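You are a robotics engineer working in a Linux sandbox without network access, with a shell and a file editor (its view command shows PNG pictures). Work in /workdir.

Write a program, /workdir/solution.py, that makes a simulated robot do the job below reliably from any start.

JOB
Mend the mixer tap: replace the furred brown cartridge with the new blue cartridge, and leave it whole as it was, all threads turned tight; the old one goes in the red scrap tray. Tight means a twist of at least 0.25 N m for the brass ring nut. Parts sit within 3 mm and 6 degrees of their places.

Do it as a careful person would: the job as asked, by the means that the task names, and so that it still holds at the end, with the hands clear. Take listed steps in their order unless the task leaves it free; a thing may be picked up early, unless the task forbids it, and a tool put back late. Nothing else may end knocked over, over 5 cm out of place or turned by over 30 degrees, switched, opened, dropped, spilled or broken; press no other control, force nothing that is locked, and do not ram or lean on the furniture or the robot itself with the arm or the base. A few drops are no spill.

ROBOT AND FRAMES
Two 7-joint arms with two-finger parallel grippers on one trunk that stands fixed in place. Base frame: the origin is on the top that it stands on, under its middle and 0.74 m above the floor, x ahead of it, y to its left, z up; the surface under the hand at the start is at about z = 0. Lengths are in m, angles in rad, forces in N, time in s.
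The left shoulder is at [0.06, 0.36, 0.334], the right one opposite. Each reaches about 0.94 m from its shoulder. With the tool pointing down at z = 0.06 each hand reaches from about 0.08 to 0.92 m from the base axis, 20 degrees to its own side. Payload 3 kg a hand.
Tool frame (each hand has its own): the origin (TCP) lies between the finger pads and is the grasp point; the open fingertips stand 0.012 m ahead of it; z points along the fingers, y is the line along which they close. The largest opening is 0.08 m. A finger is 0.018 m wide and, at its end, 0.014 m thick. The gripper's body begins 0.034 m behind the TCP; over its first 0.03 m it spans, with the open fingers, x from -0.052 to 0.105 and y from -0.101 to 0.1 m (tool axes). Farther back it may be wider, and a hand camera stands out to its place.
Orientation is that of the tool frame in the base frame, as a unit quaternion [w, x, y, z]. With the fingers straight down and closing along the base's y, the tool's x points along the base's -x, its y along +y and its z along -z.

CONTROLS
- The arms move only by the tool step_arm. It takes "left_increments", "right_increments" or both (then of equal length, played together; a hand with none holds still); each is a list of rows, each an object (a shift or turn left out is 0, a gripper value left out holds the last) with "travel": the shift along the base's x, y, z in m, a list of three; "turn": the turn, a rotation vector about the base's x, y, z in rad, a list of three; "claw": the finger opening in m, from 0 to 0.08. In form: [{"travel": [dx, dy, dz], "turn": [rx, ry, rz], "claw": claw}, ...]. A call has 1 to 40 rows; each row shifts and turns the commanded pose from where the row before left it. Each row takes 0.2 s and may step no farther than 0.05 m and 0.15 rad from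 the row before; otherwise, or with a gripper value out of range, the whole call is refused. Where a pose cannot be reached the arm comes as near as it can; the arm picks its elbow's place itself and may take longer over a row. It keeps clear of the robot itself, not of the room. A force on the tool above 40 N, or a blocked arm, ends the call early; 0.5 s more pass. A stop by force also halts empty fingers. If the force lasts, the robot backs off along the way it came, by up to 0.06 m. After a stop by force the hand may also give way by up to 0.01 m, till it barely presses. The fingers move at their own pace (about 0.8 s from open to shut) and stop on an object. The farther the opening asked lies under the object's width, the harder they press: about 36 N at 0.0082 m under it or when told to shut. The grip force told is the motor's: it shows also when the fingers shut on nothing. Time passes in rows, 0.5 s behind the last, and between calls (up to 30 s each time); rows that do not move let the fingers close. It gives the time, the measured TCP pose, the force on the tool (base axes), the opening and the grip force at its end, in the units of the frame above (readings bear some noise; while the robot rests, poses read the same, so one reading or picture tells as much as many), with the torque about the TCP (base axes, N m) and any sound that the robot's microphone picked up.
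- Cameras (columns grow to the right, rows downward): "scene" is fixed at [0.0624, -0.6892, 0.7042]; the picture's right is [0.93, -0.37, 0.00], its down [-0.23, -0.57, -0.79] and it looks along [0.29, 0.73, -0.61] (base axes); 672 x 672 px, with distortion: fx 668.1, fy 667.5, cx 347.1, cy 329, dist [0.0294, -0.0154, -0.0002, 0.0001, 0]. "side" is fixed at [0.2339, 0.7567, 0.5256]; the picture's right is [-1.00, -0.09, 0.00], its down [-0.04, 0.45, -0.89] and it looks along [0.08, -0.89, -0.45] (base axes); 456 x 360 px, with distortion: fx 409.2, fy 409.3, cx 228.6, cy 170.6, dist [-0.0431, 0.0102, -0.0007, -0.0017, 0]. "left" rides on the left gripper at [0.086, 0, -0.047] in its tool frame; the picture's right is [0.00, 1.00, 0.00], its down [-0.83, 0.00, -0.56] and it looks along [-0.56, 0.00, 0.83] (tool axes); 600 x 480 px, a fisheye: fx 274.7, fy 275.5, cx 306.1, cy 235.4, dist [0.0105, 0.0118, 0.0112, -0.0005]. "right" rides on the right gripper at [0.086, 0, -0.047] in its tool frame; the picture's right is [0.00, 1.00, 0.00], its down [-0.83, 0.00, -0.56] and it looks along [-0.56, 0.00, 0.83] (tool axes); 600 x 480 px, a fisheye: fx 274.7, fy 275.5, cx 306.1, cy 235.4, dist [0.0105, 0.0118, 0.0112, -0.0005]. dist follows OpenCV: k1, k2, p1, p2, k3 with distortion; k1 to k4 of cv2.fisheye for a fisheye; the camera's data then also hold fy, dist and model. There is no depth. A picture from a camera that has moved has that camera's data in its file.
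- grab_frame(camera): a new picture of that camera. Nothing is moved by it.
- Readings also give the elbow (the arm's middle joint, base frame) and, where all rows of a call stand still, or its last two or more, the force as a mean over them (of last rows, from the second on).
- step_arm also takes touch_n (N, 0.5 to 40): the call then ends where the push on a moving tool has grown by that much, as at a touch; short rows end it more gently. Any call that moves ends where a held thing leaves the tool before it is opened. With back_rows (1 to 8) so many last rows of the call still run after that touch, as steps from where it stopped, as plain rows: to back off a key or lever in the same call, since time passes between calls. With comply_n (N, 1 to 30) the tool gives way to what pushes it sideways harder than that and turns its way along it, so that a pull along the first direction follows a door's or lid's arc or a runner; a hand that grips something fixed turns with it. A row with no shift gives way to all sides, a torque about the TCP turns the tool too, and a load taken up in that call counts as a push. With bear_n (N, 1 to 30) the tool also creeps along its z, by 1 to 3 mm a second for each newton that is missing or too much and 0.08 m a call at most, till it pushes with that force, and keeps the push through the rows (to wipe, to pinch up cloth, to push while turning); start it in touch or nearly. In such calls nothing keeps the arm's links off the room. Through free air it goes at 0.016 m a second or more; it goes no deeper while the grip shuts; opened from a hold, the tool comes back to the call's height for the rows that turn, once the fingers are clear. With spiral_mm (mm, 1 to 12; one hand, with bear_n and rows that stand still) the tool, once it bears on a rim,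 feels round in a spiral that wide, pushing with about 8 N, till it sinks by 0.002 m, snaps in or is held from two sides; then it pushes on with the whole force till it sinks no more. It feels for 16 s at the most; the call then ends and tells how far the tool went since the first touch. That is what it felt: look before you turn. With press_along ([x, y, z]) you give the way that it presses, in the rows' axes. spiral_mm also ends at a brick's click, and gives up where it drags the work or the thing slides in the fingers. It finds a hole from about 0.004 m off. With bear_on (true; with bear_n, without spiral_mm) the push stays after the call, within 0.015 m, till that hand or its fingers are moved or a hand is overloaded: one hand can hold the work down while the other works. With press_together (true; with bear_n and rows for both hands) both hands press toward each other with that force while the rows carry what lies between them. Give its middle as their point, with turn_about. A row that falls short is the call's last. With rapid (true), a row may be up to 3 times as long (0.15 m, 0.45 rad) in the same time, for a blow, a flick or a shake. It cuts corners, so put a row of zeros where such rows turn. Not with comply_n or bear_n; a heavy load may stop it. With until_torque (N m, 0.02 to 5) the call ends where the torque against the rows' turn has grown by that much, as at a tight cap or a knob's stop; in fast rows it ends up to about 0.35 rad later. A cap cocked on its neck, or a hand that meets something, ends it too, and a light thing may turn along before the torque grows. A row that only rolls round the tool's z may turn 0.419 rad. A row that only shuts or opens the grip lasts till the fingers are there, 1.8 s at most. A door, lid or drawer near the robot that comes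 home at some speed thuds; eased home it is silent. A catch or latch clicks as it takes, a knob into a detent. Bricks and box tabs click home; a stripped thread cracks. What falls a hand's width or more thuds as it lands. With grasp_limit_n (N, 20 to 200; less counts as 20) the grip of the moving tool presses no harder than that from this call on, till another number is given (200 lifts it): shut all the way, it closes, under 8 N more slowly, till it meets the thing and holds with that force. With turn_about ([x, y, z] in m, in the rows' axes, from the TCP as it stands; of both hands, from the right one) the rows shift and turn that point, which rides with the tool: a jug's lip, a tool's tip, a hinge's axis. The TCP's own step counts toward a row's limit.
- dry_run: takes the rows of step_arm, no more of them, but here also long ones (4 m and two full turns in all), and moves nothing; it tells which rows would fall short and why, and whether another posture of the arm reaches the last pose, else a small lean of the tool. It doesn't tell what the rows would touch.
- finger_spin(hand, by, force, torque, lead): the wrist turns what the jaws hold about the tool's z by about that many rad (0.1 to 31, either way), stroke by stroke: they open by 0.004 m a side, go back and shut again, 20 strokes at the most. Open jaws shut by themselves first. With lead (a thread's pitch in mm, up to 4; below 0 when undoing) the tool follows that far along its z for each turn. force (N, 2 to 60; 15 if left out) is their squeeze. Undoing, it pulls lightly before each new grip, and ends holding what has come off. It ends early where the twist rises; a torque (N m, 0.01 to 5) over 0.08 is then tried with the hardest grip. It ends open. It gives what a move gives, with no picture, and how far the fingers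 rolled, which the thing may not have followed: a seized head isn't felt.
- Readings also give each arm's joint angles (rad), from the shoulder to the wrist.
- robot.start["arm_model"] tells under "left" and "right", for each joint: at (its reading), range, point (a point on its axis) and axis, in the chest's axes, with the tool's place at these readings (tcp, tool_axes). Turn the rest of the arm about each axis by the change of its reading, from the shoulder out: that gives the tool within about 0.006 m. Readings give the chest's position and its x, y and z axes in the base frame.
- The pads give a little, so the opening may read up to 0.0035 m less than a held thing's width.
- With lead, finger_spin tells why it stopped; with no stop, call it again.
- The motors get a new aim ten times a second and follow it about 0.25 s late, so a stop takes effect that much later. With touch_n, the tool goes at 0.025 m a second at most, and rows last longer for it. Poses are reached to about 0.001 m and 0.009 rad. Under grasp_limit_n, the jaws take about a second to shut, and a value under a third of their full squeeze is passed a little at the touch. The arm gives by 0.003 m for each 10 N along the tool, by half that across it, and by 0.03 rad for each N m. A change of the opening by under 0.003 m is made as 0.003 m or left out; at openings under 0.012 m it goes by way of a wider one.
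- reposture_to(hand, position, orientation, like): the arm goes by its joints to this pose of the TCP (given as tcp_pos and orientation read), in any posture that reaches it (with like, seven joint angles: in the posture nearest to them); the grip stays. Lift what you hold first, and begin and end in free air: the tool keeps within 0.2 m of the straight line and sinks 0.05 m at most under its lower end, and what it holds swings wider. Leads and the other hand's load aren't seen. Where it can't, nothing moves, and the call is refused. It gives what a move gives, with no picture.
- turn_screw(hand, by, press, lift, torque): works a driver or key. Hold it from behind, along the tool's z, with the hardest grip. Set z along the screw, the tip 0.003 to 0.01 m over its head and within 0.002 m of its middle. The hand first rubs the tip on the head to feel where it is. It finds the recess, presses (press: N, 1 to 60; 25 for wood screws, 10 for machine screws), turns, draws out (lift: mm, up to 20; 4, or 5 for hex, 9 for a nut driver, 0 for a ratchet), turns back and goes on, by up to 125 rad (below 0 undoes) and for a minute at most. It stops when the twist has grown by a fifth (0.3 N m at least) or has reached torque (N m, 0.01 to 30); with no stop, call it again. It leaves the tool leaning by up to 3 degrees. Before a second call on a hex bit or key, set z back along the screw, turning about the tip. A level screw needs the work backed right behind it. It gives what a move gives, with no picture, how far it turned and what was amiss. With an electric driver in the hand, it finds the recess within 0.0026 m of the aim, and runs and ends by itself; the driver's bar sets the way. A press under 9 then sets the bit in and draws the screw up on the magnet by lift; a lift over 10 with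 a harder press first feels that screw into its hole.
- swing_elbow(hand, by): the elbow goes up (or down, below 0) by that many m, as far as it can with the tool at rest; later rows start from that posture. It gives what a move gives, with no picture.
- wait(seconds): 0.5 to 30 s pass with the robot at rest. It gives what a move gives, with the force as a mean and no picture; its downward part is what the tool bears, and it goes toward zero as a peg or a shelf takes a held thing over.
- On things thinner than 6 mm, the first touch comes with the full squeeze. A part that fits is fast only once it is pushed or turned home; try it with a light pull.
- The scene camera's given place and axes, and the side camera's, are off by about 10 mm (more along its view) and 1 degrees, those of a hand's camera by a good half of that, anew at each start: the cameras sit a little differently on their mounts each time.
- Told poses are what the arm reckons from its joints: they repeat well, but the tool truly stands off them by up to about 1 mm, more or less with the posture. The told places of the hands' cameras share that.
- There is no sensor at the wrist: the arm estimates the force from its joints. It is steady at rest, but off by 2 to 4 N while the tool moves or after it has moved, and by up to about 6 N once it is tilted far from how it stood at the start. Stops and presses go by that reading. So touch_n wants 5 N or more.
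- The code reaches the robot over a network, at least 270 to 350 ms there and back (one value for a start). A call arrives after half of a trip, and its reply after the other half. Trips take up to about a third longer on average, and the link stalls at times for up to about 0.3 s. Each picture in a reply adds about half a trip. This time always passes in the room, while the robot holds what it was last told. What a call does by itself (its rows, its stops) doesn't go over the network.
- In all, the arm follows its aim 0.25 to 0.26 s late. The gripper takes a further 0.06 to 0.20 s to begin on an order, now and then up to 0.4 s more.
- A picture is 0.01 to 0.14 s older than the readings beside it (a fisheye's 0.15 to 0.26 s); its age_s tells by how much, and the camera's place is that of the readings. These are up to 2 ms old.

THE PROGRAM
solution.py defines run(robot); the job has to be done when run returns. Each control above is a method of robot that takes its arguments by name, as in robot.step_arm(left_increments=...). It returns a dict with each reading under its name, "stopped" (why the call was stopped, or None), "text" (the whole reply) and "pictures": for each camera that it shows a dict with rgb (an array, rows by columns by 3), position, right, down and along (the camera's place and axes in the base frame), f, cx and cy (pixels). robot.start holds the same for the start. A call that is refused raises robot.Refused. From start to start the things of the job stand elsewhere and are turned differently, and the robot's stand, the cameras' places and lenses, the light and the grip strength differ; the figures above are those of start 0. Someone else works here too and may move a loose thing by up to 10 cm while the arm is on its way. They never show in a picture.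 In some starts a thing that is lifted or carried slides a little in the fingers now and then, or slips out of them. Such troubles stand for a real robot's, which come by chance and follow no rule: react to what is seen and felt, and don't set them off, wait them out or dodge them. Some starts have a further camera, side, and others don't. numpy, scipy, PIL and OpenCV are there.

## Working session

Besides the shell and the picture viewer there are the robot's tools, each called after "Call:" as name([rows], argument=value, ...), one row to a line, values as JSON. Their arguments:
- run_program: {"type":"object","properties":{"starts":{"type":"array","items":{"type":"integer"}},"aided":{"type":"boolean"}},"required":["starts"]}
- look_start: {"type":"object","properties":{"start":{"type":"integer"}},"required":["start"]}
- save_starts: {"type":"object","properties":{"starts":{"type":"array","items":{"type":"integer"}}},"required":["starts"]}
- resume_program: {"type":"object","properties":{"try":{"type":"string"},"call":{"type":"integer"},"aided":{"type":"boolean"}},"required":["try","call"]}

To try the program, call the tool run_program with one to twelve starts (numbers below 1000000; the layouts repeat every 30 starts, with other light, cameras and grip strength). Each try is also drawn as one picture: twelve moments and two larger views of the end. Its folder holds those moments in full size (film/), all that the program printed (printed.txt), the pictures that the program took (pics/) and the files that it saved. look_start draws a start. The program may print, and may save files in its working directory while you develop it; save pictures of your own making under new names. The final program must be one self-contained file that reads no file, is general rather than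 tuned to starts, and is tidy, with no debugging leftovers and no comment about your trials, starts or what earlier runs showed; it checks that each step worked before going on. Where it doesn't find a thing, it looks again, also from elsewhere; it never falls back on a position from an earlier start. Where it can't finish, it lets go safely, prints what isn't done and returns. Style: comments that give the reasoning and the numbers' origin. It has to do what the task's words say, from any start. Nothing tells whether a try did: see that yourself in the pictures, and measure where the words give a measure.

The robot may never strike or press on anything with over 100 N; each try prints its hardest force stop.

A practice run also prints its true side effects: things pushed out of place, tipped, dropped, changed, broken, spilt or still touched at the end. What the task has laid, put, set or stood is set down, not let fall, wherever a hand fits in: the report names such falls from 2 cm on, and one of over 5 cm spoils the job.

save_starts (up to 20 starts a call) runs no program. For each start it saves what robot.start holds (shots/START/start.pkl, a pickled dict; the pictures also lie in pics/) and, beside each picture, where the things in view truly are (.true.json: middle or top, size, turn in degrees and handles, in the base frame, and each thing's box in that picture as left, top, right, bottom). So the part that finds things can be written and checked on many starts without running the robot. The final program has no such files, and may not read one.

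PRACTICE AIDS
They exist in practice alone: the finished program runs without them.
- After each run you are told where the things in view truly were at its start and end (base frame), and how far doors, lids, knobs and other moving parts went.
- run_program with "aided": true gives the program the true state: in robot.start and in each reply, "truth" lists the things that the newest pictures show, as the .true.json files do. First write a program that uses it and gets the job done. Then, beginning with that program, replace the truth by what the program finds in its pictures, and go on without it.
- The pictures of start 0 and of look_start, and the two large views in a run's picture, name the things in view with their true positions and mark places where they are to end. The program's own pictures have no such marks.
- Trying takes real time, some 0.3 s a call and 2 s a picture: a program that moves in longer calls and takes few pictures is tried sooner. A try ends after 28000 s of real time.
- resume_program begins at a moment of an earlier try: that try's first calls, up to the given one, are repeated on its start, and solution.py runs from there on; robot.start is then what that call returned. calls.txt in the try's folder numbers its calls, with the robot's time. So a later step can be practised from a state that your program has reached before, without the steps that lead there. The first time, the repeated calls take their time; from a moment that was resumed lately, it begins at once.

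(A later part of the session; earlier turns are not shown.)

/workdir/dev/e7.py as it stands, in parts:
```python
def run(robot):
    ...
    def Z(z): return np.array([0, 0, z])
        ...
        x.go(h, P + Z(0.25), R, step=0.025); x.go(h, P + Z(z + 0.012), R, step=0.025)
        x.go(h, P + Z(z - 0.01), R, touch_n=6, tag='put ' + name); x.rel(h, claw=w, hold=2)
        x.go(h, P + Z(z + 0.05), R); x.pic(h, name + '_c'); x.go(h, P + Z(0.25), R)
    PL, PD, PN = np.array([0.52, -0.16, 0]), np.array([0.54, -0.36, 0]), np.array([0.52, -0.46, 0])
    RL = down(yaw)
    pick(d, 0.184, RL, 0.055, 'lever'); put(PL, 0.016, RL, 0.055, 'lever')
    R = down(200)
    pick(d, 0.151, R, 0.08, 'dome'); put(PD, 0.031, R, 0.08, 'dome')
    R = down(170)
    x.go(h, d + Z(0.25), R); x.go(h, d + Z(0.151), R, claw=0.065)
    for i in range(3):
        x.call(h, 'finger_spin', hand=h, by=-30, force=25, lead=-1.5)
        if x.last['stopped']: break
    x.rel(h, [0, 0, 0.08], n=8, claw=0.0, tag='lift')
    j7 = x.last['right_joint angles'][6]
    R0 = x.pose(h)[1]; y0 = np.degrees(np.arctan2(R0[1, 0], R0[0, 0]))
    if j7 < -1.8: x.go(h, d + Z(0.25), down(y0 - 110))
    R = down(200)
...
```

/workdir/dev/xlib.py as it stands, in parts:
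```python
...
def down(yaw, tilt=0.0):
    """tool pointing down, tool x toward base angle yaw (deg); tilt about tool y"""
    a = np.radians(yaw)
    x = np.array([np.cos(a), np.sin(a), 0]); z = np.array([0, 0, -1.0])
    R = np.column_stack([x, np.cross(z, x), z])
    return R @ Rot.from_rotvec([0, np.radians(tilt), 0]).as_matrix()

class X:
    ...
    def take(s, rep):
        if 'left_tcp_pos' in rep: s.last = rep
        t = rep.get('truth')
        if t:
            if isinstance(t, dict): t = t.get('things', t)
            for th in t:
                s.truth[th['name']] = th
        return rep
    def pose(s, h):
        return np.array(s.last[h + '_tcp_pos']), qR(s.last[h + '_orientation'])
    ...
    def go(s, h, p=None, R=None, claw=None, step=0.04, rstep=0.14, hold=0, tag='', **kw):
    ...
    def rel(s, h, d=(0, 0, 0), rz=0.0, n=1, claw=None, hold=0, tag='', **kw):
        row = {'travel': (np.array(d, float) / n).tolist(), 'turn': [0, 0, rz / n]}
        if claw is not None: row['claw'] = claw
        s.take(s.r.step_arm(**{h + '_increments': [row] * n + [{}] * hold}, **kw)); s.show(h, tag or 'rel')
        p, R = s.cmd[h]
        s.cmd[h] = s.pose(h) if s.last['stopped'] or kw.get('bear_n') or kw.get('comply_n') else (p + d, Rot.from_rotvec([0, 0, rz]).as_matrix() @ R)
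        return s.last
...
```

```bash
cd /workdir/runs/012_start1; cat printed.txt | sed -e "s/'size': \[[^]]*\], //" -e 's/stopped in row/stop/' -e "s/ (right hand): the force on the tool changed.*/ touch/" | cut -c1-220
```

```text
[12.3] grip lever right p=[0.3704 0.01   0.1847] yaw=-81.0 z=[ 0.004 -0.001 -1.   ] F=[1.3, 0.8, 1.6] T=[0.1, -0.11, 0.12] w=0.0313 g=37.6 j7=-0.827 
[14.7] go right p=[0.3699 0.01   0.225 ] yaw=-81.0 z=[ 0.004 -0.001 -1.   ] F=[-0.8, 0.7, -1.7] T=[-0.14, 0.07, -0.08] w=0.0313 g=37.4 j7=-0.867 
      heard: pop
[23.4] put lever right p=[ 0.5203 -0.1602  0.0165] yaw=-81.0 z=[ 0.003 -0.003 -1.   ] F=[0.1, 0.5, 0.7] T=[0.05, 0.08, 0.1] w=0.0313 g=37.0 j7=-1.199 
      stop 1 touch
[37.3] grip dome right p=[0.3705 0.0096 0.1514] yaw=-160.0 z=[-0.001  0.004 -1.   ] F=[0.6, -2.0, 1.1] T=[0.03, -0.22, 0.03] w=0.0563 g=36.9 j7=0.602 
[39.6] go right p=[0.3693 0.0104 0.1912] yaw=-160.0 z=[-0.001  0.004 -1.   ] F=[-1.4, 0.1, -0.5] T=[0.09, -0.03, 0.06] w=0.0563 g=36.8 j7=0.536 
      heard: pop
[49.9] put dome right p=[ 0.5397 -0.3604  0.0311] yaw=-160.0 z=[-0.001  0.004 -1.   ] F=[-2.6, -0.2, 1.4] T=[0.18, -0.15, 0.02] w=0.0563 g=37.1 j7=-0.36 
      stop 1 touch
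[131.1] finger_spin right p=[0.3704 0.0104 0.1547] yaw=100.4 z=[ 0.007  0.005 -1.   ] F=[-1.0, 0.4, -1.0] T=[-0.06, 0.03, -0.02] w=0.0745 g=0.0 j7=-3.639 
      fingers rolled: -17.628 | strokes: 6
[150.1] finger_spin right p=[0.3699 0.0094 0.1594] yaw=100.6 z=[ 0.01   0.002 -1.   ] F=[-0.8, -0.6, -1.9] T=[0.02, 0.02, -0.04] w=0.0496 g=22.2 j7=-3.59 
      fingers rolled: -3.142 | strokes: 2 | stopped: it has come off its thread and is still held
[152.6] lift right p=[0.3697 0.0091 0.2398] yaw=100.6 z=[ 0.008  0.001 -1.   ] F=[-1.0, -0.1, -0.4] T=[0.07, 0.12, -0.08] w=0.0496 g=36.1 j7=-3.505 
[165.8] put nut right p=[ 0.5198 -0.4595  0.0216] yaw=-160.0 z=[ 0.001 -0.004 -1.   ] F=[-0.7, -0.1, 0.4] T=[0.12, -0.02, 0.13] w=0.0496 g=36.8 j7=0.096 
      stop 1 touch
[181.7] grip old right p=[0.3705 0.0095 0.1525] yaw=-171.4 z=[ 0.004  0.004 -1.   ] F=[0.4, -0.8, -0.4] T=[0.06, 0.18, 0.07] w=0.0339 g=36.4 j7=0.002 
[193.3] put old right p=[ 0.3903 -0.2864  0.0442] yaw=-171.5 z=[ 0.006  0.002 -1.   ] F=[-1.0, 0.4, -0.2] T=[0.03, 0.0, 0.06] w=0.0336 g=35.9 j7=-0.819 
      stop 1 touch
[208.3] grip blue right p=[0.347  0.2251 0.0449] yaw=-179.8 z=[-0.006  0.004 -1.   ] F=[-1.8, 0.6, 1.5] T=[-0.04, -0.11, 0.09] w=0.0339 g=36.9 j7=0.571 
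   TRUTH blue cartridge {'centre': [0.368, 0.01, 0.181], 'yaw': -81.0, 'tilt': 0, 'foot_top_z': [0.146, 0.216]}
[220.2] insert right p=[0.3692 0.0094 0.1524] yaw=-170.5 z=[-0.     0.002 -1.   ] F=[-2.2, -1.3, 1.6] T=[0.06, -0.17, 0.23] w=0.0336 g=37.1 j7=0.271 
      stop 1 touch
   TRUTH blue cartridge {'centre': [0.369, 0.01, 0.147], 'yaw': -81.0, 'tilt': 0, 'foot_top_z': [0.112, 0.182]}
[222.9] bear right p=[0.3691 0.0099 0.1522] yaw=-170.5 z=[ 0.002  0.002 -1.   ] F=[-2.6, -3.5, 12.8] T=[0.05, -0.26, 0.23] w=0.0336 g=36.5 j7=0.272 
   TRUTH blue cartridge {'centre': [0.369, 0.01, 0.147], 'yaw': -81.0, 'tilt': 0, 'foot_top_z': [0.112, 0.182]}
[226.2] open right p=[0.3691 0.01   0.1523] yaw=-170.5 z=[-0.     0.004 -1.   ] F=[-1.8, -0.7, 0.0] T=[0.01, -0.16, 0.14] w=0.0548 g=0.0 j7=0.271 
   TRUTH blue cartridge {'centre': [0.369, 0.01, 0.147], 'yaw': -81.0, 'tilt': 0, 'foot_top_z': [0.112, 0.182]}
   TRUTH brass ring nut {'centre': [0.52, -0.46, 0.014], 'yaw': 128.0, 'tilt': 0, 'foot_top_z': [0.0, 0.028]}
[238.8] grip nut2 right p=[ 0.5188 -0.4613  0.0175] yaw=-160.3 z=[-0.004 -0.003 -1.   ] F=[-1.0, -0.8, 0.3] T=[0.27, 0.09, 0.07] w=0.0496 g=36.7 j7=-0.154 
   TRUTH brass ring nut {'centre': [0.368, 0.01, 0.202], 'yaw': -102.0, 'tilt': 0, 'foot_top_z': [0.188, 0.216]}
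[253.9] nut on right p=[0.37   0.009  0.1528] yaw=-30.3 z=[ 0.002 -0.001 -1.   ] F=[-2.1, -0.4, -0.1] T=[0.14, -0.03, -0.01] w=0.0496 g=36.9 j7=-1.552 
      stop 2 touch
   TRUTH brass ring nut {'centre': [0.369, 0.01, 0.151], 'yaw': -102.0, 'tilt': 0, 'foot_top_z': [0.137, 0.165]}
[322.6] finger_spin right p=[0.3686 0.0101 0.1487] yaw=139.0 z=[-0.001 -0.004 -1.   ] F=[-1.3, -2.2, -1.6] T=[0.37, -0.05, 0.17] w=0.0748 g=0.0 j7=1.651 
      fingers rolled: 19.024 | strokes: 7
   TRUTH brass ring nut {'centre': [0.368, 0.01, 0.143], 'yaw': -113.0, 'tilt': 0, 'foot_top_z': [0.129, 0.157]}
   TRUTH spare mixer tap {'centre': [0.378, -0.044, 0.069], 'yaw': -80.0, 'tilt': 0, 'foot_top_z': [0.0, 0.138]}
[363.4] finger_spin right p=[0.3685 0.0097 0.1479] yaw=-134.4 z=[-0.002 -0.001 -1.   ] F=[-0.6, -0.7, -0.7] T=[0.07, -0.05, 0.0] w=0.0751 g=0.0 j7=0.155 
      fingers rolled: 5.166 | strokes: 4 | stopped: the twist at the wrist rose to the torque asked for
   TRUTH brass ring nut {'centre': [0.368, 0.01, 0.142], 'yaw': -75.0, 'tilt': 0, 'foot_top_z': [0.128, 0.156]}
   TRUTH spare mixer tap {'centre': [0.378, -0.044, 0.069], 'yaw': -80.0, 'tilt': 0, 'foot_top_z': [0.0, 0.138]}
[376.8] grip dome2 right p=[ 0.5407 -0.3599  0.0306] yaw=-160.0 z=[ 0.    -0.002 -1.   ] F=[-1.8, 0.5, 1.2] T=[0.03, 0.04, 0.06] w=0.0563 g=37.0 j7=-0.365 
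   TRUTH chrome dome {'centre': [0.369, 0.011, 0.212], 'yaw': -81.0, 'tilt': 0, 'foot_top_z': [0.189, 0.235]}
[390.5] dome on right p=[0.3703 0.0111 0.1849] yaw=-160.0 z=[ 0.  0. -1.] F=[-2.6, -2.3, -0.8] T=[0.25, -0.19, -0.12] w=0.0563 g=36.6 j7=0.55 
      stop 2 touch
   TRUTH chrome dome {'centre': [0.369, 0.011, 0.177], 'yaw': -81.0, 'tilt': 0, 'foot_top_z': [0.154, 0.201]}
[393.1] bear right p=[0.3704 0.0103 0.1725] yaw=-160.0 z=[ 0.  0. -1.] F=[-1.3, -0.7, 0.9] T=[0.03, 0.12, 0.17] w=0.0563 g=36.9 j7=0.567 
   TRUTH chrome dome {'centre': [0.369, 0.011, 0.165], 'yaw': -81.0, 'tilt': 0, 'foot_top_z': [0.141, 0.188]}
[395.7] bear right p=[0.3698 0.0106 0.1518] yaw=-160.0 z=[ 0.002 -0.002 -1.   ] F=[-4.7, -3.8, 10.5] T=[0.15, -0.06, 0.13] w=0.0563 g=36.8 j7=0.606 
   TRUTH chrome dome {'centre': [0.369, 0.011, 0.144], 'yaw': -81.0, 'tilt': 0, 'foot_top_z': [0.121, 0.167]}
[398.3] bear right p=[0.3697 0.0099 0.1509] yaw=-159.9 z=[ 0.004 -0.001 -1.   ] F=[-11.8, -13.2, 24.6] T=[0.26, -0.01, 0.28] w=0.0563 g=37.1 j7=0.609 
      heard: snap
   TRUTH chrome dome {'centre': [0.368, 0.01, 0.143], 'yaw': -81.0, 'tilt': 0, 'foot_top_z': [0.12, 0.166]}
[401.3] open right p=[0.3697 0.0099 0.1508] yaw=-159.8 z=[ 0.006  0.001 -1.   ] F=[-0.8, -1.3, -0.4] T=[0.25, -0.02, 0.24] w=0.08 g=0.1 j7=0.609 
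   TRUTH chrome dome {'centre': [0.368, 0.01, 0.143], 'yaw': -81.0, 'tilt': 0, 'foot_top_z': [0.12, 0.166]}
   TRUTH chrome lever {'centre': [0.527, -0.199, 0.008], 'yaw': -81.0, 'tilt': 11, 'foot_top_z': [-0.014, 0.03]}
[ 0.15356032 -0.96954172 -0.190809  ]
[412.3] grip lever2 right p=[ 0.5218 -0.1624  0.0135] yaw=-81.0 z=[-0.028  0.179 -0.984] F=[-3.2, -1.0, 10.4] T=[-0.02, 0.18, -0.06] w=0.0316 g=36.8 j7=-1.714 
   TRUTH chrome lever {'centre': [0.376, -0.028, 0.203], 'yaw': -82.0, 'tilt': 0, 'foot_top_z': [0.191, 0.215]}
[423.6] lever on right p=[0.3706 0.011  0.1916] yaw=-81.2 z=[-0.001 -0.004 -1.   ] F=[-2.4, 0.2, -0.8] T=[-0.06, 0.07, 0.05] w=0.0316 g=36.7 j7=-0.831 
      stop 1 touch
   TRUTH chrome lever {'centre': [0.376, -0.027, 0.193], 'yaw': -82.0, 'tilt': 0, 'foot_top_z': [0.181, 0.206]}
[426.2] bear right p=[0.3699 0.0112 0.1909] yaw=-81.2 z=[-0.003 -0.003 -1.   ] F=[-7.6, -0.3, 6.6] T=[-0.12, 0.13, 0.1] w=0.0316 g=37.4 j7=-0.833 
   TRUTH chrome lever {'centre': [0.375, -0.027, 0.192], 'yaw': -82.0, 'tilt': 0, 'foot_top_z': [0.18, 0.205]}
[429.1] bear right p=[0.3694 0.0113 0.1901] yaw=-81.1 z=[-0.003 -0.003 -1.   ] F=[-9.4, -2.2, 13.5] T=[-0.16, 0.19, 0.11] w=0.0316 g=37.2 j7=-0.833 
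   TRUTH chrome lever {'centre': [0.374, -0.027, 0.192], 'yaw': -82.0, 'tilt': 0, 'foot_top_z': [0.179, 0.204]}
[431.7] bear right p=[0.3688 0.0111 0.1784] yaw=-81.2 z=[ 0.    -0.006 -1.   ] F=[-13.7, -5.9, 22.5] T=[-0.11, -0.02, 0.01] w=0.0316 g=36.6 j7=-0.812 
      heard: snap
   TRUTH chrome lever {'centre': [0.374, -0.027, 0.18], 'yaw': -82.0, 'tilt': 0, 'foot_top_z': [0.168, 0.193]}
[434.6] open right p=[0.3687 0.011  0.1783] yaw=-81.2 z=[ 0.    -0.003 -1.   ] F=[-1.0, 0.5, -1.2] T=[-0.03, -0.13, 0.0] w=0.0606 g=0.0 j7=-0.81 
   TRUTH chrome lever {'centre': [0.374, -0.027, 0.18], 'yaw': -82.0, 'tilt': 0, 'foot_top_z': [0.168, 0.193]}
```

```bash
cd /workdir/dev && python3 - <<'EOF'
s=open('e7.py').read()
i=s.index("    R = down(170)\n")
s=s[:i]+'''    def nut(tag):
        x.take(robot.grab_frame(camera='right')); t = x.truth['brass ring nut']; l = x.last; p, R = x.pose(h)
        print(tag, 'hand yaw %.1f z %.4f' % (np.degrees(np.arctan2(R[1, 0], R[0, 0])), p[2]), 'Tz', l['right_torque'][2], 'F', l['right_force'], 'nut', t['yaw'], t['centre'], t['tilt'], 'tap', x.truth['spare mixer tap']['yaw'], [a for a in l['text'].split('\\n') if a.startswith(('heard', 'stopped'))])
    x.show = lambda h, tag='': None
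    x.go(h, d + Z(0.25), down(180)); x.go(h, d + Z(0.151), down(180), claw=0.062)
    x.rel(h, claw=0.0, hold=4); nut('grip')
    for i in range(4):
        x.rel(h, rz=-0.015, hold=4); nut('tighten as built')
    for i in range(8):
        x.rel(h, rz=0.015, hold=4); nut('loosen')
    def stroke(a, lead=0.0015, **kw):
        n = int(np.ceil(abs(a) / 0.14))
        x.rel(h, [0, 0, lead * a / 6.283], rz=a, n=n, hold=2, **kw)
    for i in range(7):
        stroke(3.0); nut('undo')
        if i >= 5:
            x.rel(h, [0, 0, 0.003], hold=4); nut('pull'); x.rel(h, [0, 0, -0.003], hold=1)
        x.rel(h, claw=0.062); x.rel(h, rz=-3.0, n=8); x.rel(h, claw=0.0)
    x.rel(h, [0, 0, 0.015], n=5, hold=4); nut('lift')
    x.rel(h, rz=3.0, n=22)
    x.rel(h, [0, 0, -0.02], n=2, touch_n=6); nut('on')
    x.rel(h, hold=5, bear_n=6); nut('bear')
    for i in range(10):
        stroke(-3.0, until_torque=0.4); nut('do')
        if x.last['stopped']: break
        x.rel(h, claw=0.062); x.rel(h, rz=3.0, n=8); x.rel(h, claw=0.0)
    x.rel(h, claw=0.062, hold=2); nut('open'); x.go(h, x.pose(h)[0], down(240)); x.rel(h, claw=0.0, hold=4); nut('regrip')
    for i in range(12):
        x.rel(h, rz=-0.015, hold=4); nut('tighten')
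    x.rel(h, claw=0.062, hold=2); nut('open')
'''
open('e8.py','w').write(s)
EOF
cat xlib.py e8.py > ../solution.py
```

```text
(no output)
```

Call:
run_program(starts=[1], aided=true)

```text
start 1: the program ran to its end; ended at 290 s after 155 calls; force stops 0; side effects: tap old is still touched; picture: runs/013_start1/film.png
truly, at the start (base frame, m): spare mixer tap middle [0.379, -0.044, 0.069], turned -81.0 degrees; blue cartridge middle [0.346, 0.225, 0.039], turned -90.0 degrees; chrome dome middle [0.37, 0.01, 0.143], turned -81.0 degrees; chrome lever middle [0.376, -0.027, 0.18], turned -81.0 degrees; tap scrap top [0.389, -0.286, 0.004], turned -84.0 degrees; mixer tap leaflet middle [0.622, 0.225, 0.133], turned -88.0 degrees; red scrap tray middle [0.389, -0.286, 0.013], turned -84.0 degrees
truly, at the end (base frame, m): spare mixer tap middle [0.379, -0.044, 0.069], turned -81.0 degrees; blue cartridge middle [0.346, 0.225, 0.039], turned -90.0 degrees; brass ring nut middle [0.37, 0.01, 0.144], turned -117.0 degrees; chrome dome middle [0.541, -0.36, 0.023], turned -81.0 degrees; chrome lever middle [0.527, -0.199, 0.008], turned -81.0 degrees; furred brown cartridge middle [0.368, 0.009, 0.147], turned -86.0 degrees; tap scrap top [0.389, -0.286, 0.004], turned -84.0 degrees; white spares tray middle [0.348, 0.225, 0.007], turned -90.0 degrees; red scrap tray middle [0.389, -0.286, 0.013], turned -84.0 degrees; mixer tap leaflet middle [0.622, 0.225, 0.133], turned -88.0 degrees
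0.369, 0.01, 0.161] 0 tap -81.0 []
on hand yaw -5.7 z 0.1512 Tz 0.04 F [0.6, 0.7, -2.1] nut -140.0 [0.37, 0.01, 0.146] 0 tap -81.0 ["stopped in row 2 (right hand): the force on the tool changed by as much as was asked; the commanded pose now lies on the row's line, as far along as the tool got"]
bear hand yaw -5.7 z 0.1512 Tz 0.03 F [-1.2, -1.7, 5.8] nut -140.0 [0.37, 0.01, 0.146] 0 tap -81.0 []
do hand yaw -177.3 z 0.1503 Tz 0.06 F [0.0, -1.0, 5.8] nut 48.0 [0.37, 0.01, 0.146] 0 tap -81.0 []
do hand yaw -177.6 z 0.1471 Tz 0.07 F [5.7, 2.3, 0.9] nut -124.0 [0.37, 0.01, 0.145] 0 tap -81.0 []
do hand yaw -177.3 z 0.1475 Tz 0.29 F [4.6, 3.1, -1.0] nut 64.0 [0.37, 0.01, 0.144] 0 tap -81.0 []
do hand yaw -176.9 z 0.1472 Tz 0.37 F [-2.3, 0.5, 0.4] nut -107.0 [0.37, 0.01, 0.144] 0 tap -81.0 ['stopped in row 24 (right hand): the torque grew by the amount asked; the commanded pose is now the measured one']
open hand yaw -176.8 z 0.1475 Tz 0.22 F [-2.2, 0.3, 0.4] nut -107.0 [0.37, 0.01, 0.144] 0 tap -81.0 []
regrip hand yaw -119.9 z 0.1475 Tz -0.02 F [-3.7, 1.6, -2.0] nut -107.0 [0.37, 0.01, 0.144] 0 tap -81.0 []
tighten hand yaw -120.9 z 0.1475 Tz 0.1 F [-4.3, 1.8, -0.3] nut -108.0 [0.37, 0.01, 0.144] 0 tap -81.0 []
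tighten hand yaw -121.6 z 0.1475 Tz 0.07 F [-5.6, 1.5, -1.0] nut -109.0 [0.37, 0.01, 0.144] 0 tap -81.0 []
tighten hand yaw -122.8 z 0.1475 Tz 0.05 F [-4.7, 1.5, 1.3] nut -110.0 [0.37, 0.01, 0.144] 0 tap -81.0 []
tighten hand yaw -123.4 z 0.1475 Tz -0.03 F [-4.1, 1.4, 1.2] nut -110.0 [0.37, 0.01, 0.144] 0 tap -81.0 []
tighten hand yaw -124.1 z 0.1475 Tz -0.09 F [-4.7, 1.1, 2.4] nut -111.0 [0.37, 0.01, 0.144] 0 tap -81.0 []
tighten hand yaw -125.0 z 0.1475 Tz 0.03 F [-4.9, 1.2, 1.4] nut -112.0 [0.37, 0.01, 0.144] 0 tap -81.0 []
tighten hand yaw -125.9 z 0.1475 Tz -0.02 F [-4.6, 1.2, 0.5] nut -113.0 [0.37, 0.01, 0.144] 0 tap -81.0 []
tighten hand yaw -126.9 z 0.1475 Tz 0.05 F [-1.8, 2.3, 0.9] nut -114.0 [0.37, 0.01, 0.144] 0 tap -81.0 []
tighten hand yaw -127.8 z 0.1475 Tz 0.04 F [-1.8, 2.2, 1.1] nut -115.0 [0.37, 0.01, 0.144] 0 tap -81.0 []
tighten hand yaw -128.7 z 0.1475 Tz -0.04 F [-1.4, 2.1, 0.9] nut -116.0 [0.37, 0.01, 0.144] 0 tap -81.0 []
tighten hand yaw -129.4 z 0.1475 Tz 0.04 F [-3.0, 0.8, 1.4] nut -116.0 [0.37, 0.01, 0.144] 0 tap -81.0 []
tighten hand yaw -130.3 z 0.1475 Tz 0.0 F [-2.7, 0.8, 1.6] nut -117.0 [0.37, 0.01, 0.144] 0 tap -81.0 []
open hand yaw -130.4 z 0.1475 Tz 0.04 F [0.0, -1.5, 1.4] nut -117.0 [0.37, 0.01, 0.144] 0 tap -81.0 []
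```

```bash
cd /workdir/runs/013_start1; tail -n +9 printed.txt | cut -c1-190
```

```text
grip hand yaw 179.9 z 0.1515 Tz -0.09 F [-2.0, 0.7, -0.7] nut -81.0 [0.37, 0.01, 0.142] 0 tap -81.0 []
tighten as built hand yaw 179.2 z 0.1515 Tz 0.05 F [-1.5, 1.0, -0.8] nut -81.0 [0.37, 0.01, 0.142] 0 tap -81.0 []
tighten as built hand yaw 178.2 z 0.1515 Tz -0.04 F [-1.8, 0.2, -0.5] nut -82.0 [0.37, 0.01, 0.142] 0 tap -81.0 []
tighten as built hand yaw 177.5 z 0.1515 Tz 0.13 F [-2.2, 0.3, -0.3] nut -83.0 [0.37, 0.01, 0.142] 0 tap -81.0 []
tighten as built hand yaw 176.4 z 0.1515 Tz -0.02 F [-1.8, 0.3, -0.2] nut -84.0 [0.37, 0.01, 0.142] 0 tap -81.0 []
loosen hand yaw 177.3 z 0.1515 Tz 0.23 F [-2.3, 0.5, 0.1] nut -83.0 [0.37, 0.01, 0.142] 0 tap -81.0 []
loosen hand yaw 178.2 z 0.1515 Tz 0.18 F [-1.6, 0.7, 0.0] nut -82.0 [0.37, 0.01, 0.142] 0 tap -81.0 []
loosen hand yaw 178.9 z 0.1515 Tz 0.08 F [-2.3, 0.2, 1.5] nut -82.0 [0.37, 0.01, 0.142] 0 tap -81.0 []
loosen hand yaw 179.9 z 0.1515 Tz 0.13 F [-1.9, 0.2, 0.3] nut -81.0 [0.37, 0.01, 0.142] 0 tap -81.0 []
loosen hand yaw -179.4 z 0.1515 Tz 0.06 F [-2.4, -0.5, 0.5] nut -80.0 [0.37, 0.01, 0.142] 0 tap -81.0 []
loosen hand yaw -178.3 z 0.1515 Tz -0.11 F [-2.0, -0.4, 0.4] nut -79.0 [0.37, 0.01, 0.142] 0 tap -81.0 []
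loosen hand yaw -177.6 z 0.1515 Tz 0.01 F [-2.1, -0.1, 0.1] nut -78.0 [0.37, 0.01, 0.142] 0 tap -81.0 []
loosen hand yaw -176.6 z 0.1515 Tz -0.01 F [-1.7, -0.5, -0.1] nut -77.0 [0.37, 0.01, 0.142] 0 tap -81.0 []
undo hand yaw -4.6 z 0.1524 Tz 0.16 F [5.1, 4.5, -0.7] nut 95.0 [0.37, 0.01, 0.143] 0 tap -81.0 []
undo hand yaw -4.8 z 0.1517 Tz 0.08 F [5.4, 3.0, -1.1] nut -93.0 [0.37, 0.01, 0.143] 0 tap -81.0 []
undo hand yaw -4.7 z 0.1522 Tz -0.01 F [4.2, 1.1, 0.5] nut 79.0 [0.37, 0.01, 0.144] 0 tap -81.0 []
undo hand yaw -5.0 z 0.1517 Tz 0.17 F [3.7, 1.2, 2.4] nut -109.0 [0.37, 0.01, 0.145] 0 tap -81.0 []
undo hand yaw -5.0 z 0.1519 Tz -0.03 F [3.2, 2.7, 1.9] nut 64.0 [0.37, 0.01, 0.146] 0 tap -81.0 []
undo hand yaw -5.3 z 0.1515 Tz 0.19 F [6.0, 1.5, 0.4] nut -124.0 [0.37, 0.01, 0.146] 0 tap -81.0 []
pull hand yaw -5.3 z 0.1515 Tz 0.2 F [8.7, 4.3, -7.9] nut -124.0 [0.37, 0.01, 0.146] 0 tap -81.0 []
undo hand yaw -5.3 z 0.1517 Tz 0.09 F [2.9, 0.4, -0.6] nut 48.0 [0.369, 0.01, 0.147] 0 tap -81.0 []
pull hand yaw -5.3 z 0.1536 Tz 0.07 F [4.3, 0.2, -2.8] nut 48.0 [0.369, 0.01, 0.148] 1 tap -81.0 []
lift hand yaw -177.6 z 0.1660 Tz 0.0 F [-2.7, -0.3, -1.0] nut 48.0 [0.369, 0.01, 0.161] 0 tap -81.0 []
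on hand yaw -5.7 z 0.1512 Tz 0.04 F [0.6, 0.7, -2.1] nut -140.0 [0.37, 0.01, 0.146] 0 tap -81.0 ["stopped in row 2 (right hand): the force on the tool changed by as much as was asked; the co
bear hand yaw -5.7 z 0.1512 Tz 0.03 F [-1.2, -1.7, 5.8] nut -140.0 [0.37, 0.01, 0.146] 0 tap -81.0 []
do hand yaw -177.3 z 0.1503 Tz 0.06 F [0.0, -1.0, 5.8] nut 48.0 [0.37, 0.01, 0.146] 0 tap -81.0 []
do hand yaw -177.6 z 0.1471 Tz 0.07 F [5.7, 2.3, 0.9] nut -124.0 [0.37, 0.01, 0.145] 0 tap -81.0 []
do hand yaw -177.3 z 0.1475 Tz 0.29 F [4.6, 3.1, -1.0] nut 64.0 [0.37, 0.01, 0.144] 0 tap -81.0 []
do hand yaw -176.9 z 0.1472 Tz 0.37 F [-2.3, 0.5, 0.4] nut -107.0 [0.37, 0.01, 0.144] 0 tap -81.0 ['stopped in row 24 (right hand): the torque grew by the amount asked; the commanded pose is
open hand yaw -176.8 z 0.1475 Tz 0.22 F [-2.2, 0.3, 0.4] nut -107.0 [0.37, 0.01, 0.144] 0 tap -81.0 []
regrip hand yaw -119.9 z 0.1475 Tz -0.02 F [-3.7, 1.6, -2.0] nut -107.0 [0.37, 0.01, 0.144] 0 tap -81.0 []
tighten hand yaw -120.9 z 0.1475 Tz 0.1 F [-4.3, 1.8, -0.3] nut -108.0 [0.37, 0.01, 0.144] 0 tap -81.0 []
tighten hand yaw -121.6 z 0.1475 Tz 0.07 F [-5.6, 1.5, -1.0] nut -109.0 [0.37, 0.01, 0.144] 0 tap -81.0 []
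tighten hand yaw -122.8 z 0.1475 Tz 0.05 F [-4.7, 1.5, 1.3] nut -110.0 [0.37, 0.01, 0.144] 0 tap -81.0 []
tighten hand yaw -123.4 z 0.1475 Tz -0.03 F [-4.1, 1.4, 1.2] nut -110.0 [0.37, 0.01, 0.144] 0 tap -81.0 []
tighten hand yaw -124.1 z 0.1475 Tz -0.09 F [-4.7, 1.1, 2.4] nut -111.0 [0.37, 0.01, 0.144] 0 tap -81.0 []
tighten hand yaw -125.0 z 0.1475 Tz 0.03 F [-4.9, 1.2, 1.4] nut -112.0 [0.37, 0.01, 0.144] 0 tap -81.0 []
tighten hand yaw -125.9 z 0.1475 Tz -0.02 F [-4.6, 1.2, 0.5] nut -113.0 [0.37, 0.01, 0.144] 0 tap -81.0 []
tighten hand yaw -126.9 z 0.1475 Tz 0.05 F [-1.8, 2.3, 0.9] nut -114.0 [0.37, 0.01, 0.144] 0 tap -81.0 []
tighten hand yaw -127.8 z 0.1475 Tz 0.04 F [-1.8, 2.2, 1.1] nut -115.0 [0.37, 0.01, 0.144] 0 tap -81.0 []
tighten hand yaw -128.7 z 0.1475 Tz -0.04 F [-1.4, 2.1, 0.9] nut -116.0 [0.37, 0.01, 0.144] 0 tap -81.0 []
tighten hand yaw -129.4 z 0.1475 Tz 0.04 F [-3.0, 0.8, 1.4] nut -116.0 [0.37, 0.01, 0.144] 0 tap -81.0 []
tighten hand yaw -130.3 z 0.1475 Tz 0.0 F [-2.7, 0.8, 1.6] nut -117.0 [0.37, 0.01, 0.144] 0 tap -81.0 []
open hand yaw -130.4 z 0.1475 Tz 0.04 F [0.0, -1.5, 1.4] nut -117.0 [0.37, 0.01, 0.144] 0 tap -81.0 []
```

```bash
cd /workdir/dev && python3 - <<'EOF'
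s=open('e8.py').read()
i=s.index("    x.go(h, d + Z(0.25), down(180)); x.go(h, d + Z(0.151), down(180)")
s=s[:i]+'''    x.go(h, d + Z(0.25), down(260)); x.go(h, d + Z(0.152), down(260), claw=0.062)
    x.rel(h, claw=0.0, hold=4); nut('grip')
    for i in range(22):
        x.rel(h, rz=-0.05, hold=5); nut('tighten as built')
        if x.truth['spare mixer tap']['yaw'] < -85: break
    x.rel(h, claw=0.062, hold=4); nut('open')
    x.rel(h, claw=0.0, hold=4); nut('grip')
    for i in range(10):
        x.rel(h, rz=0.03, hold=5); nut('loosen')
'''
open('e9.py','w').write(s)
EOF
cat xlib.py e9.py > ../solution.py
```

```text
(no output)
```

Call:
run_program(starts=[1], aided=true)

```text
start 1: the program ran to its end; ended at 154 s after 103 calls; force stops 0; side effects: tap nut is still touched; picture: runs/014_start1/film.png
truly, at the start (base frame, m): spare mixer tap middle [0.379, -0.044, 0.069], turned -81.0 degrees; blue cartridge middle [0.346, 0.225, 0.039], turned -90.0 degrees; chrome dome middle [0.37, 0.01, 0.143], turned -81.0 degrees; chrome lever middle [0.376, -0.027, 0.18], turned -81.0 degrees; tap scrap top [0.389, -0.286, 0.004], turned -84.0 degrees; mixer tap leaflet middle [0.622, 0.225, 0.133], turned -88.0 degrees; red scrap tray middle [0.389, -0.286, 0.013], turned -84.0 degrees
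truly, at the end (base frame, m): spare mixer tap middle [0.379, -0.044, 0.069], turned -81.0 degrees; blue cartridge middle [0.346, 0.225, 0.039], turned -90.0 degrees; brass ring nut middle [0.37, 0.01, 0.142], turned -99.0 degrees; chrome dome middle [0.541, -0.36, 0.023], turned -81.0 degrees; chrome lever middle [0.527, -0.199, 0.008], turned -81.0 degrees; furred brown cartridge middle [0.368, 0.01, 0.147], turned -81.0 degrees; tap scrap top [0.389, -0.286, 0.004], turned -84.0 degrees; white spares tray middle [0.348, 0.225, 0.007], turned -90.0 degrees; red scrap tray middle [0.389, -0.286, 0.013], turned -84.0 degrees; mixer tap leaflet middle [0.622, 0.225, 0.133], turned -88.0 degrees
0.13 F [2.0, -4.3, -0.6] nut -100.0 [0.37, 0.01, 0.142] 0 tap -81.0 []
tighten as built hand yaw -136.8 z 0.1525 Tz 0.21 F [0.6, -4.7, 0.9] nut -100.0 [0.37, 0.01, 0.142] 0 tap -81.0 []
tighten as built hand yaw -139.5 z 0.1523 Tz 0.51 F [0.2, -4.3, 1.5] nut -100.0 [0.37, 0.01, 0.142] 0 tap -81.0 []
tighten as built hand yaw -142.6 z 0.1523 Tz 0.4 F [3.4, -1.6, 0.2] nut -101.0 [0.37, 0.01, 0.142] 0 tap -81.0 []
tighten as built hand yaw -145.6 z 0.1524 Tz 0.23 F [1.8, -3.6, -0.2] nut -101.0 [0.37, 0.01, 0.142] 0 tap -81.0 []
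tighten as built hand yaw -148.4 z 0.1524 Tz 0.18 F [0.8, 1.3, 0.1] nut -101.0 [0.37, 0.01, 0.142] 0 tap -81.0 []
tighten as built hand yaw -151.9 z 0.1523 Tz -0.11 F [-1.2, 0.8, -0.1] nut -101.0 [0.37, 0.01, 0.142] 0 tap -81.0 []
tighten as built hand yaw -154.5 z 0.1522 Tz -0.06 F [-2.4, 1.6, 0.4] nut -101.0 [0.37, 0.01, 0.142] 0 tap -81.0 []
tighten as built hand yaw -156.5 z 0.1521 Tz 0.4 F [-1.3, 0.7, -0.2] nut -101.0 [0.37, 0.01, 0.142] 0 tap -81.0 []
tighten as built hand yaw -159.4 z 0.1520 Tz 0.48 F [-0.6, -0.2, -1.4] nut -101.0 [0.37, 0.01, 0.142] 0 tap -81.0 []
tighten as built hand yaw -162.8 z 0.1520 Tz 0.23 F [-0.3, -0.7, -0.2] nut -101.0 [0.37, 0.01, 0.142] 0 tap -81.0 []
open hand yaw -162.9 z 0.1519 Tz 0.11 F [-0.5, -0.2, -0.6] nut -101.0 [0.37, 0.01, 0.142] 0 tap -81.0 []
grip hand yaw -162.8 z 0.1519 Tz 0.28 F [-0.6, -0.4, -0.8] nut -101.0 [0.37, 0.01, 0.142] 0 tap -81.0 []
loosen hand yaw -161.5 z 0.1519 Tz -0.14 F [-0.1, 0.5, -0.3] nut -101.0 [0.37, 0.01, 0.142] 0 tap -81.0 []
loosen hand yaw -159.7 z 0.1519 Tz -0.07 F [0.0, 0.5, 0.3] nut -101.0 [0.37, 0.01, 0.142] 0 tap -81.0 []
loosen hand yaw -157.7 z 0.1519 Tz -0.02 F [0.0, 0.9, -0.3] nut -101.0 [0.37, 0.01, 0.142] 0 tap -81.0 []
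loosen hand yaw -156.2 z 0.1518 Tz -0.27 F [0.1, 0.7, -0.3] nut -101.0 [0.37, 0.01, 0.142] 0 tap -81.0 []
loosen hand yaw -154.8 z 0.1518 Tz -0.07 F [-1.1, 0.5, 0.3] nut -101.0 [0.37, 0.01, 0.142] 0 tap -81.0 []
loosen hand yaw -153.3 z 0.1518 Tz -0.46 F [-2.2, -0.3, 0.9] nut -100.0 [0.37, 0.01, 0.142] 0 tap -81.0 []
loosen hand yaw -151.6 z 0.1519 Tz -0.27 F [-1.6, 0.0, -0.8] nut -100.0 [0.37, 0.01, 0.142] 0 tap -81.0 []
loosen hand yaw -150.0 z 0.1519 Tz -0.22 F [-2.3, 0.4, -0.3] nut -100.0 [0.37, 0.01, 0.142] 0 tap -81.0 []
loosen hand yaw -148.3 z 0.1518 Tz -0.58 F [-1.2, -3.2, 0.5] nut -99.0 [0.37, 0.01, 0.142] 0 tap -81.0 []
loosen hand yaw -146.3 z 0.1518 Tz -0.29 F [-1.6, -5.5, 0.7] nut -99.0 [0.37, 0.01, 0.142] 0 tap -81.0 []
```

```bash
cd /workdir/runs/014_start1; tail -n +9 printed.txt | cut -c1-150 | head -24
```

```text
grip hand yaw -100.0 z 0.1520 Tz 0.07 F [0.4, 1.8, 1.2] nut -81.0 [0.37, 0.01, 0.142] 0 tap -81.0 []
tighten as built hand yaw -103.1 z 0.1520 Tz 0.13 F [0.9, 1.8, 0.6] nut -84.0 [0.37, 0.01, 0.142] 0 tap -81.0 []
tighten as built hand yaw -105.8 z 0.1520 Tz 0.1 F [1.1, -2.2, 0.9] nut -87.0 [0.37, 0.01, 0.142] 0 tap -81.0 []
tighten as built hand yaw -108.6 z 0.1520 Tz 0.06 F [2.0, -2.5, 1.4] nut -89.0 [0.37, 0.01, 0.142] 0 tap -81.0 []
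tighten as built hand yaw -111.6 z 0.1519 Tz 0.15 F [2.7, -3.7, 0.8] nut -92.0 [0.37, 0.01, 0.142] 0 tap -81.0 []
tighten as built hand yaw -114.1 z 0.1519 Tz 0.47 F [2.9, -3.9, -0.2] nut -95.0 [0.37, 0.01, 0.142] 0 tap -81.0 []
tighten as built hand yaw -116.8 z 0.1519 Tz 0.56 F [2.1, -3.5, 0.4] nut -97.0 [0.37, 0.01, 0.142] 0 tap -81.0 []
tighten as built hand yaw -119.3 z 0.1520 Tz 0.64 F [1.8, -1.1, -0.5] nut -99.0 [0.37, 0.01, 0.142] 0 tap -81.0 []
tighten as built hand yaw -122.3 z 0.1521 Tz 0.54 F [2.2, -1.9, -1.3] nut -100.0 [0.37, 0.01, 0.142] 0 tap -81.0 []
tighten as built hand yaw -125.2 z 0.1522 Tz 0.4 F [1.4, -1.4, -1.4] nut -100.0 [0.37, 0.01, 0.142] 0 tap -81.0 []
tighten as built hand yaw -128.4 z 0.1523 Tz 0.16 F [-0.9, -3.3, -1.5] nut -100.0 [0.37, 0.01, 0.142] 0 tap -81.0 []
tighten as built hand yaw -131.7 z 0.1523 Tz 0.03 F [2.8, -1.2, 0.1] nut -100.0 [0.37, 0.01, 0.142] 0 tap -81.0 []
tighten as built hand yaw -134.7 z 0.1525 Tz 0.13 F [2.0, -4.3, -0.6] nut -100.0 [0.37, 0.01, 0.142] 0 tap -81.0 []
tighten as built hand yaw -136.8 z 0.1525 Tz 0.21 F [0.6, -4.7, 0.9] nut -100.0 [0.37, 0.01, 0.142] 0 tap -81.0 []
tighten as built hand yaw -139.5 z 0.1523 Tz 0.51 F [0.2, -4.3, 1.5] nut -100.0 [0.37, 0.01, 0.142] 0 tap -81.0 []
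tighten as built hand yaw -142.6 z 0.1523 Tz 0.4 F [3.4, -1.6, 0.2] nut -101.0 [0.37, 0.01, 0.142] 0 tap -81.0 []
tighten as built hand yaw -145.6 z 0.1524 Tz 0.23 F [1.8, -3.6, -0.2] nut -101.0 [0.37, 0.01, 0.142] 0 tap -81.0 []
tighten as built hand yaw -148.4 z 0.1524 Tz 0.18 F [0.8, 1.3, 0.1] nut -101.0 [0.37, 0.01, 0.142] 0 tap -81.0 []
tighten as built hand yaw -151.9 z 0.1523 Tz -0.11 F [-1.2, 0.8, -0.1] nut -101.0 [0.37, 0.01, 0.142] 0 tap -81.0 []
tighten as built hand yaw -154.5 z 0.1522 Tz -0.06 F [-2.4, 1.6, 0.4] nut -101.0 [0.37, 0.01, 0.142] 0 tap -81.0 []
tighten as built hand yaw -156.5 z 0.1521 Tz 0.4 F [-1.3, 0.7, -0.2] nut -101.0 [0.37, 0.01, 0.142] 0 tap -81.0 []
tighten as built hand yaw -159.4 z 0.1520 Tz 0.48 F [-0.6, -0.2, -1.4] nut -101.0 [0.37, 0.01, 0.142] 0 tap -81.0 []
tighten as built hand yaw -162.8 z 0.1520 Tz 0.23 F [-0.3, -0.7, -0.2] nut -101.0 [0.37, 0.01, 0.142] 0 tap -81.0 []
open hand yaw -162.9 z 0.1519 Tz 0.11 F [-0.5, -0.2, -0.6] nut -101.0 [0.37, 0.01, 0.142] 0 tap -81.0 []
```

```bash
cd /workdir/dev && cat > v0.py <<'EOF'
import numpy as np, cv2, pickle, glob, sys
from scipy.spatial.transform import Rotation as Rot
from scipy.optimize import least_squares
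def rv(v): return Rot.from_rotvec(v).as_matrix()
class V:
    def __init__(s, f, fix, hand='right'):
        d = pickle.load(open(f, 'rb')); s.d = d; p = d['pic']; s.p = p; s.rgb = p['rgb']; s.fix = fix; s.name = f
        s.R0 = np.column_stack([p['right'], p['down'], p['along']]); u, _, vt = np.linalg.svd(s.R0); s.R0 = u @ vt; s.t0 = np.array(p['position'])
        q = d[hand + '_orientation']; s.TR = Rot.from_quat([*q[1:], q[0]]).as_matrix(); s.Tp = np.array(d[hand + '_tcp_pos']); s.w = d[hand + '_width']
        s.truth = {t['name']: t for t in d['truth'] or []}
    def pose(s, fix=None):
        fix = s.fix if fix is None else fix
        return s.R0 @ rv(fix[:3]), s.t0 + s.R0 @ fix[3:]
    def project(s, P, fix=None):
        R, t = s.pose(fix); c = (P - t) @ R; r = np.hypot(c[..., 0], c[..., 1]) + 1e-12; th = np.arctan2(r, c[..., 2]); k = s.p['dist']; t2 = th * th
        m = th * (1 + t2 * (k[0] + t2 * (k[1] + t2 * (k[2] + t2 * k[3])))) / r
        return np.stack([s.p['f'] * m * c[..., 0] + s.p['cx'], s.p['fy'] * m * c[..., 1] + s.p['cy']], -1)
    def rays(s, uv):
        x = (uv[..., 0] - s.p['cx']) / s.p['f']; y = (uv[..., 1] - s.p['cy']) / s.p['fy']; d = np.hypot(x, y) + 1e-12; th = d.copy(); k = s.p['dist']
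        for _ in range(12):
            t2 = th * th; th = d / (1 + t2 * (k[0] + t2 * (k[1] + t2 * (k[2] + t2 * k[3]))))
        return np.stack([np.sin(th) * x / d, np.sin(th) * y / d, np.cos(th)], -1)
    def onplane(s, rays, z, fix=None):
        R, t = s.pose(fix); d = rays @ R.T
        return t + d * ((z - t[2]) / d[..., 2:3])
    def warp(s, P):
        uv = s.project(P).astype(np.float32)
        return cv2.remap(s.rgb, uv[..., 0], uv[..., 1], cv2.INTER_CUBIC)
def grid(o, yaw, xs, ys, z):
    a = np.radians(yaw); X, Y = np.meshgrid(xs, ys)
    return np.stack([o[0] + X * np.cos(a) - Y * np.sin(a), o[1] + X * np.sin(a) + Y * np.cos(a), np.full_like(X, z)], -1)
def calib(vs, o, yaw, zs=0.03, freez=False):
    fix = vs[0].fix
    G = grid(o, yaw, np.arange(-0.09, 0.16, 0.0005), np.arange(-0.1, 0.1, 0.0005), zs)
    for it, S in enumerate((36, 10, 4)):
        G[..., 2] = zs
        O = [cv2.cvtColor(v.warp(G), cv2.COLOR_RGB2GRAY).astype(np.float32) for v in vs]
        O = [cv2.GaussianBlur(a, (0, 0), 1) - cv2.GaussianBlur(a, (0, 0), 8) for a in O]
        M = []
        for i in range(len(vs)):
            for j in range(i):
                A, B = [], []
                for r in range(60, 345, 20):
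                    for c in range(70, 430, 20):
                        h = 16
                        if min(r, c) - h - S < 0: continue
                        T = O[i][r - h:r + h + 1, c - h:c + h + 1]
                        if T.std() < 6: continue
                        m = cv2.matchTemplate(O[j][r - h - S:r + h + S + 1, c - h - S:c + h + S + 1], T, cv2.TM_CCOEFF_NORMED)
                        _, q, _, (a, b) = cv2.minMaxLoc(m)
                        if q < 0.8 or not (0 < a < m.shape[1] - 1 and 0 < b < m.shape[0] - 1): continue
                        da = 0.5 * (m[b, a - 1] - m[b, a + 1]) / (m[b, a - 1] - 2 * q + m[b, a + 1]); db = 0.5 * (m[b - 1, a] - m[b + 1, a]) / (m[b - 1, a] - 2 * q + m[b + 1, a])
                        A.append(G[r, c]); B.append(G[r, c] + (a + da - S) * (G[0, 1] - G[0, 0]) + (b + db - S) * (G[1, 0] - G[0, 0]))
                if len(A) > 5: M.append((i, j, vs[i].rays(vs[i].project(np.array(A))), vs[j].rays(vs[j].project(np.array(B)))))
        def res(x):
            return np.concatenate([(vs[i].onplane(a, zs, x) - vs[j].onplane(b, zs, x))[:, :2].ravel() for i, j, a, b in M]) * 1000
        r = least_squares(res, fix, loss='cauchy', f_scale=1.0 if it == 0 else 0.3, x_scale=0.005)
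        fix[:] = r.x
        print(it, len(r.fun) // 2, 'median', np.median(abs(r.fun)).round(3), 'fix', (fix * 1000).round(1))
    return fix
if __name__ == '__main__':
    fix = np.zeros(6)
    R = '../runs/012_start1/'
    vs = [V(R + n + '.pkl', fix) for n in ('lever_a', 'dome_a', 'old_a', 'dome_b', 'm1', 'm3', 'b6', 'e4', 'f4')]
    for v in vs: print(v.name, v.Tp, (v.TR.T @ (v.t0 - v.Tp)).round(4), Rot.from_matrix(v.TR.T @ v.R0).as_rotvec().round(4))
    calib(vs[:4] + vs[6:7], (0.37, 0.01), -81)
    np.save('fix1.npy', fix)
    G = grid((0.37, 0.01), -81, np.arange(-0.1, 0.2, 0.0005), np.arange(-0.12, 0.12, 0.0005), 0.03)
    ims = [v.warp(G) for v in (vs[0], vs[1], vs[2], vs[4])]
    for im in ims:
        for k in range(0, 600, 20): cv2.line(im, (k, 0), (k, 8 if k % 100 else 20), (0, 255, 0)); cv2.line(im, (0, k + 40), (8 if k % 100 else 20, k + 40), (0, 255, 0))
    cv2.imwrite('/tmp/a.png', np.vstack([np.hstack(ims[:2]), np.hstack(ims[2:])])[:, :, ::-1])
EOF
time python3 v0.py
```

```text
../runs/012_start1/lever_a.pkl [0.3703 0.0102 0.2343] [ 0.0874  0.0005 -0.0474] [-0.4683 -0.4691  1.5216]
../runs/012_start1/dome_a.pkl [0.3698 0.0104 0.2013] [ 0.0859 -0.0011 -0.0475] [-0.4667 -0.4691  1.5216]
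../runs/012_start1/old_a.pkl [0.3711 0.0097 0.2031] [ 0.0856 -0.0014 -0.0472] [-0.4669 -0.468   1.522 ]
../runs/012_start1/dome_b.pkl [0.3705 0.0096 0.1514] [ 0.0861 -0.0014 -0.0473] [-0.468  -0.468   1.5193]
../runs/012_start1/m1.pkl [0.369  0.0089 0.2059] [ 0.0868  0.0008 -0.0467] [-0.4683 -0.4689  1.5198]
../runs/012_start1/m3.pkl [0.3685 0.0097 0.1479] [ 0.0865 -0.0013 -0.0476] [-0.4673 -0.4679  1.5201]
../runs/012_start1/b6.pkl [0.3691 0.0086 0.195 ] [ 0.0856 -0.001  -0.0476] [-0.4659 -0.468   1.5212]
../runs/012_start1/e4.pkl [0.3705 0.0112 0.2417] [ 0.0856 -0.0013 -0.047 ] [-0.4668 -0.4672  1.5222]
../runs/012_start1/f4.pkl [0.3713 0.0091 0.2914] [ 0.0869 -0.0002 -0.0468] [-0.472  -0.4664  1.5221]
0 1506 median 0.237 fix [  7.4 -20.   -1.8  -0.3   2.5   0.6]
1 1421 median 0.212 fix [  7.1 -18.3  -5.5  -0.5   2.6   0.2]
2 1385 median 0.204 fix [  7.  -17.1  -7.5  -0.6   2.6   0.2]
real	0m2.366s
user	0m2.670s
sys	0m0.144s
```

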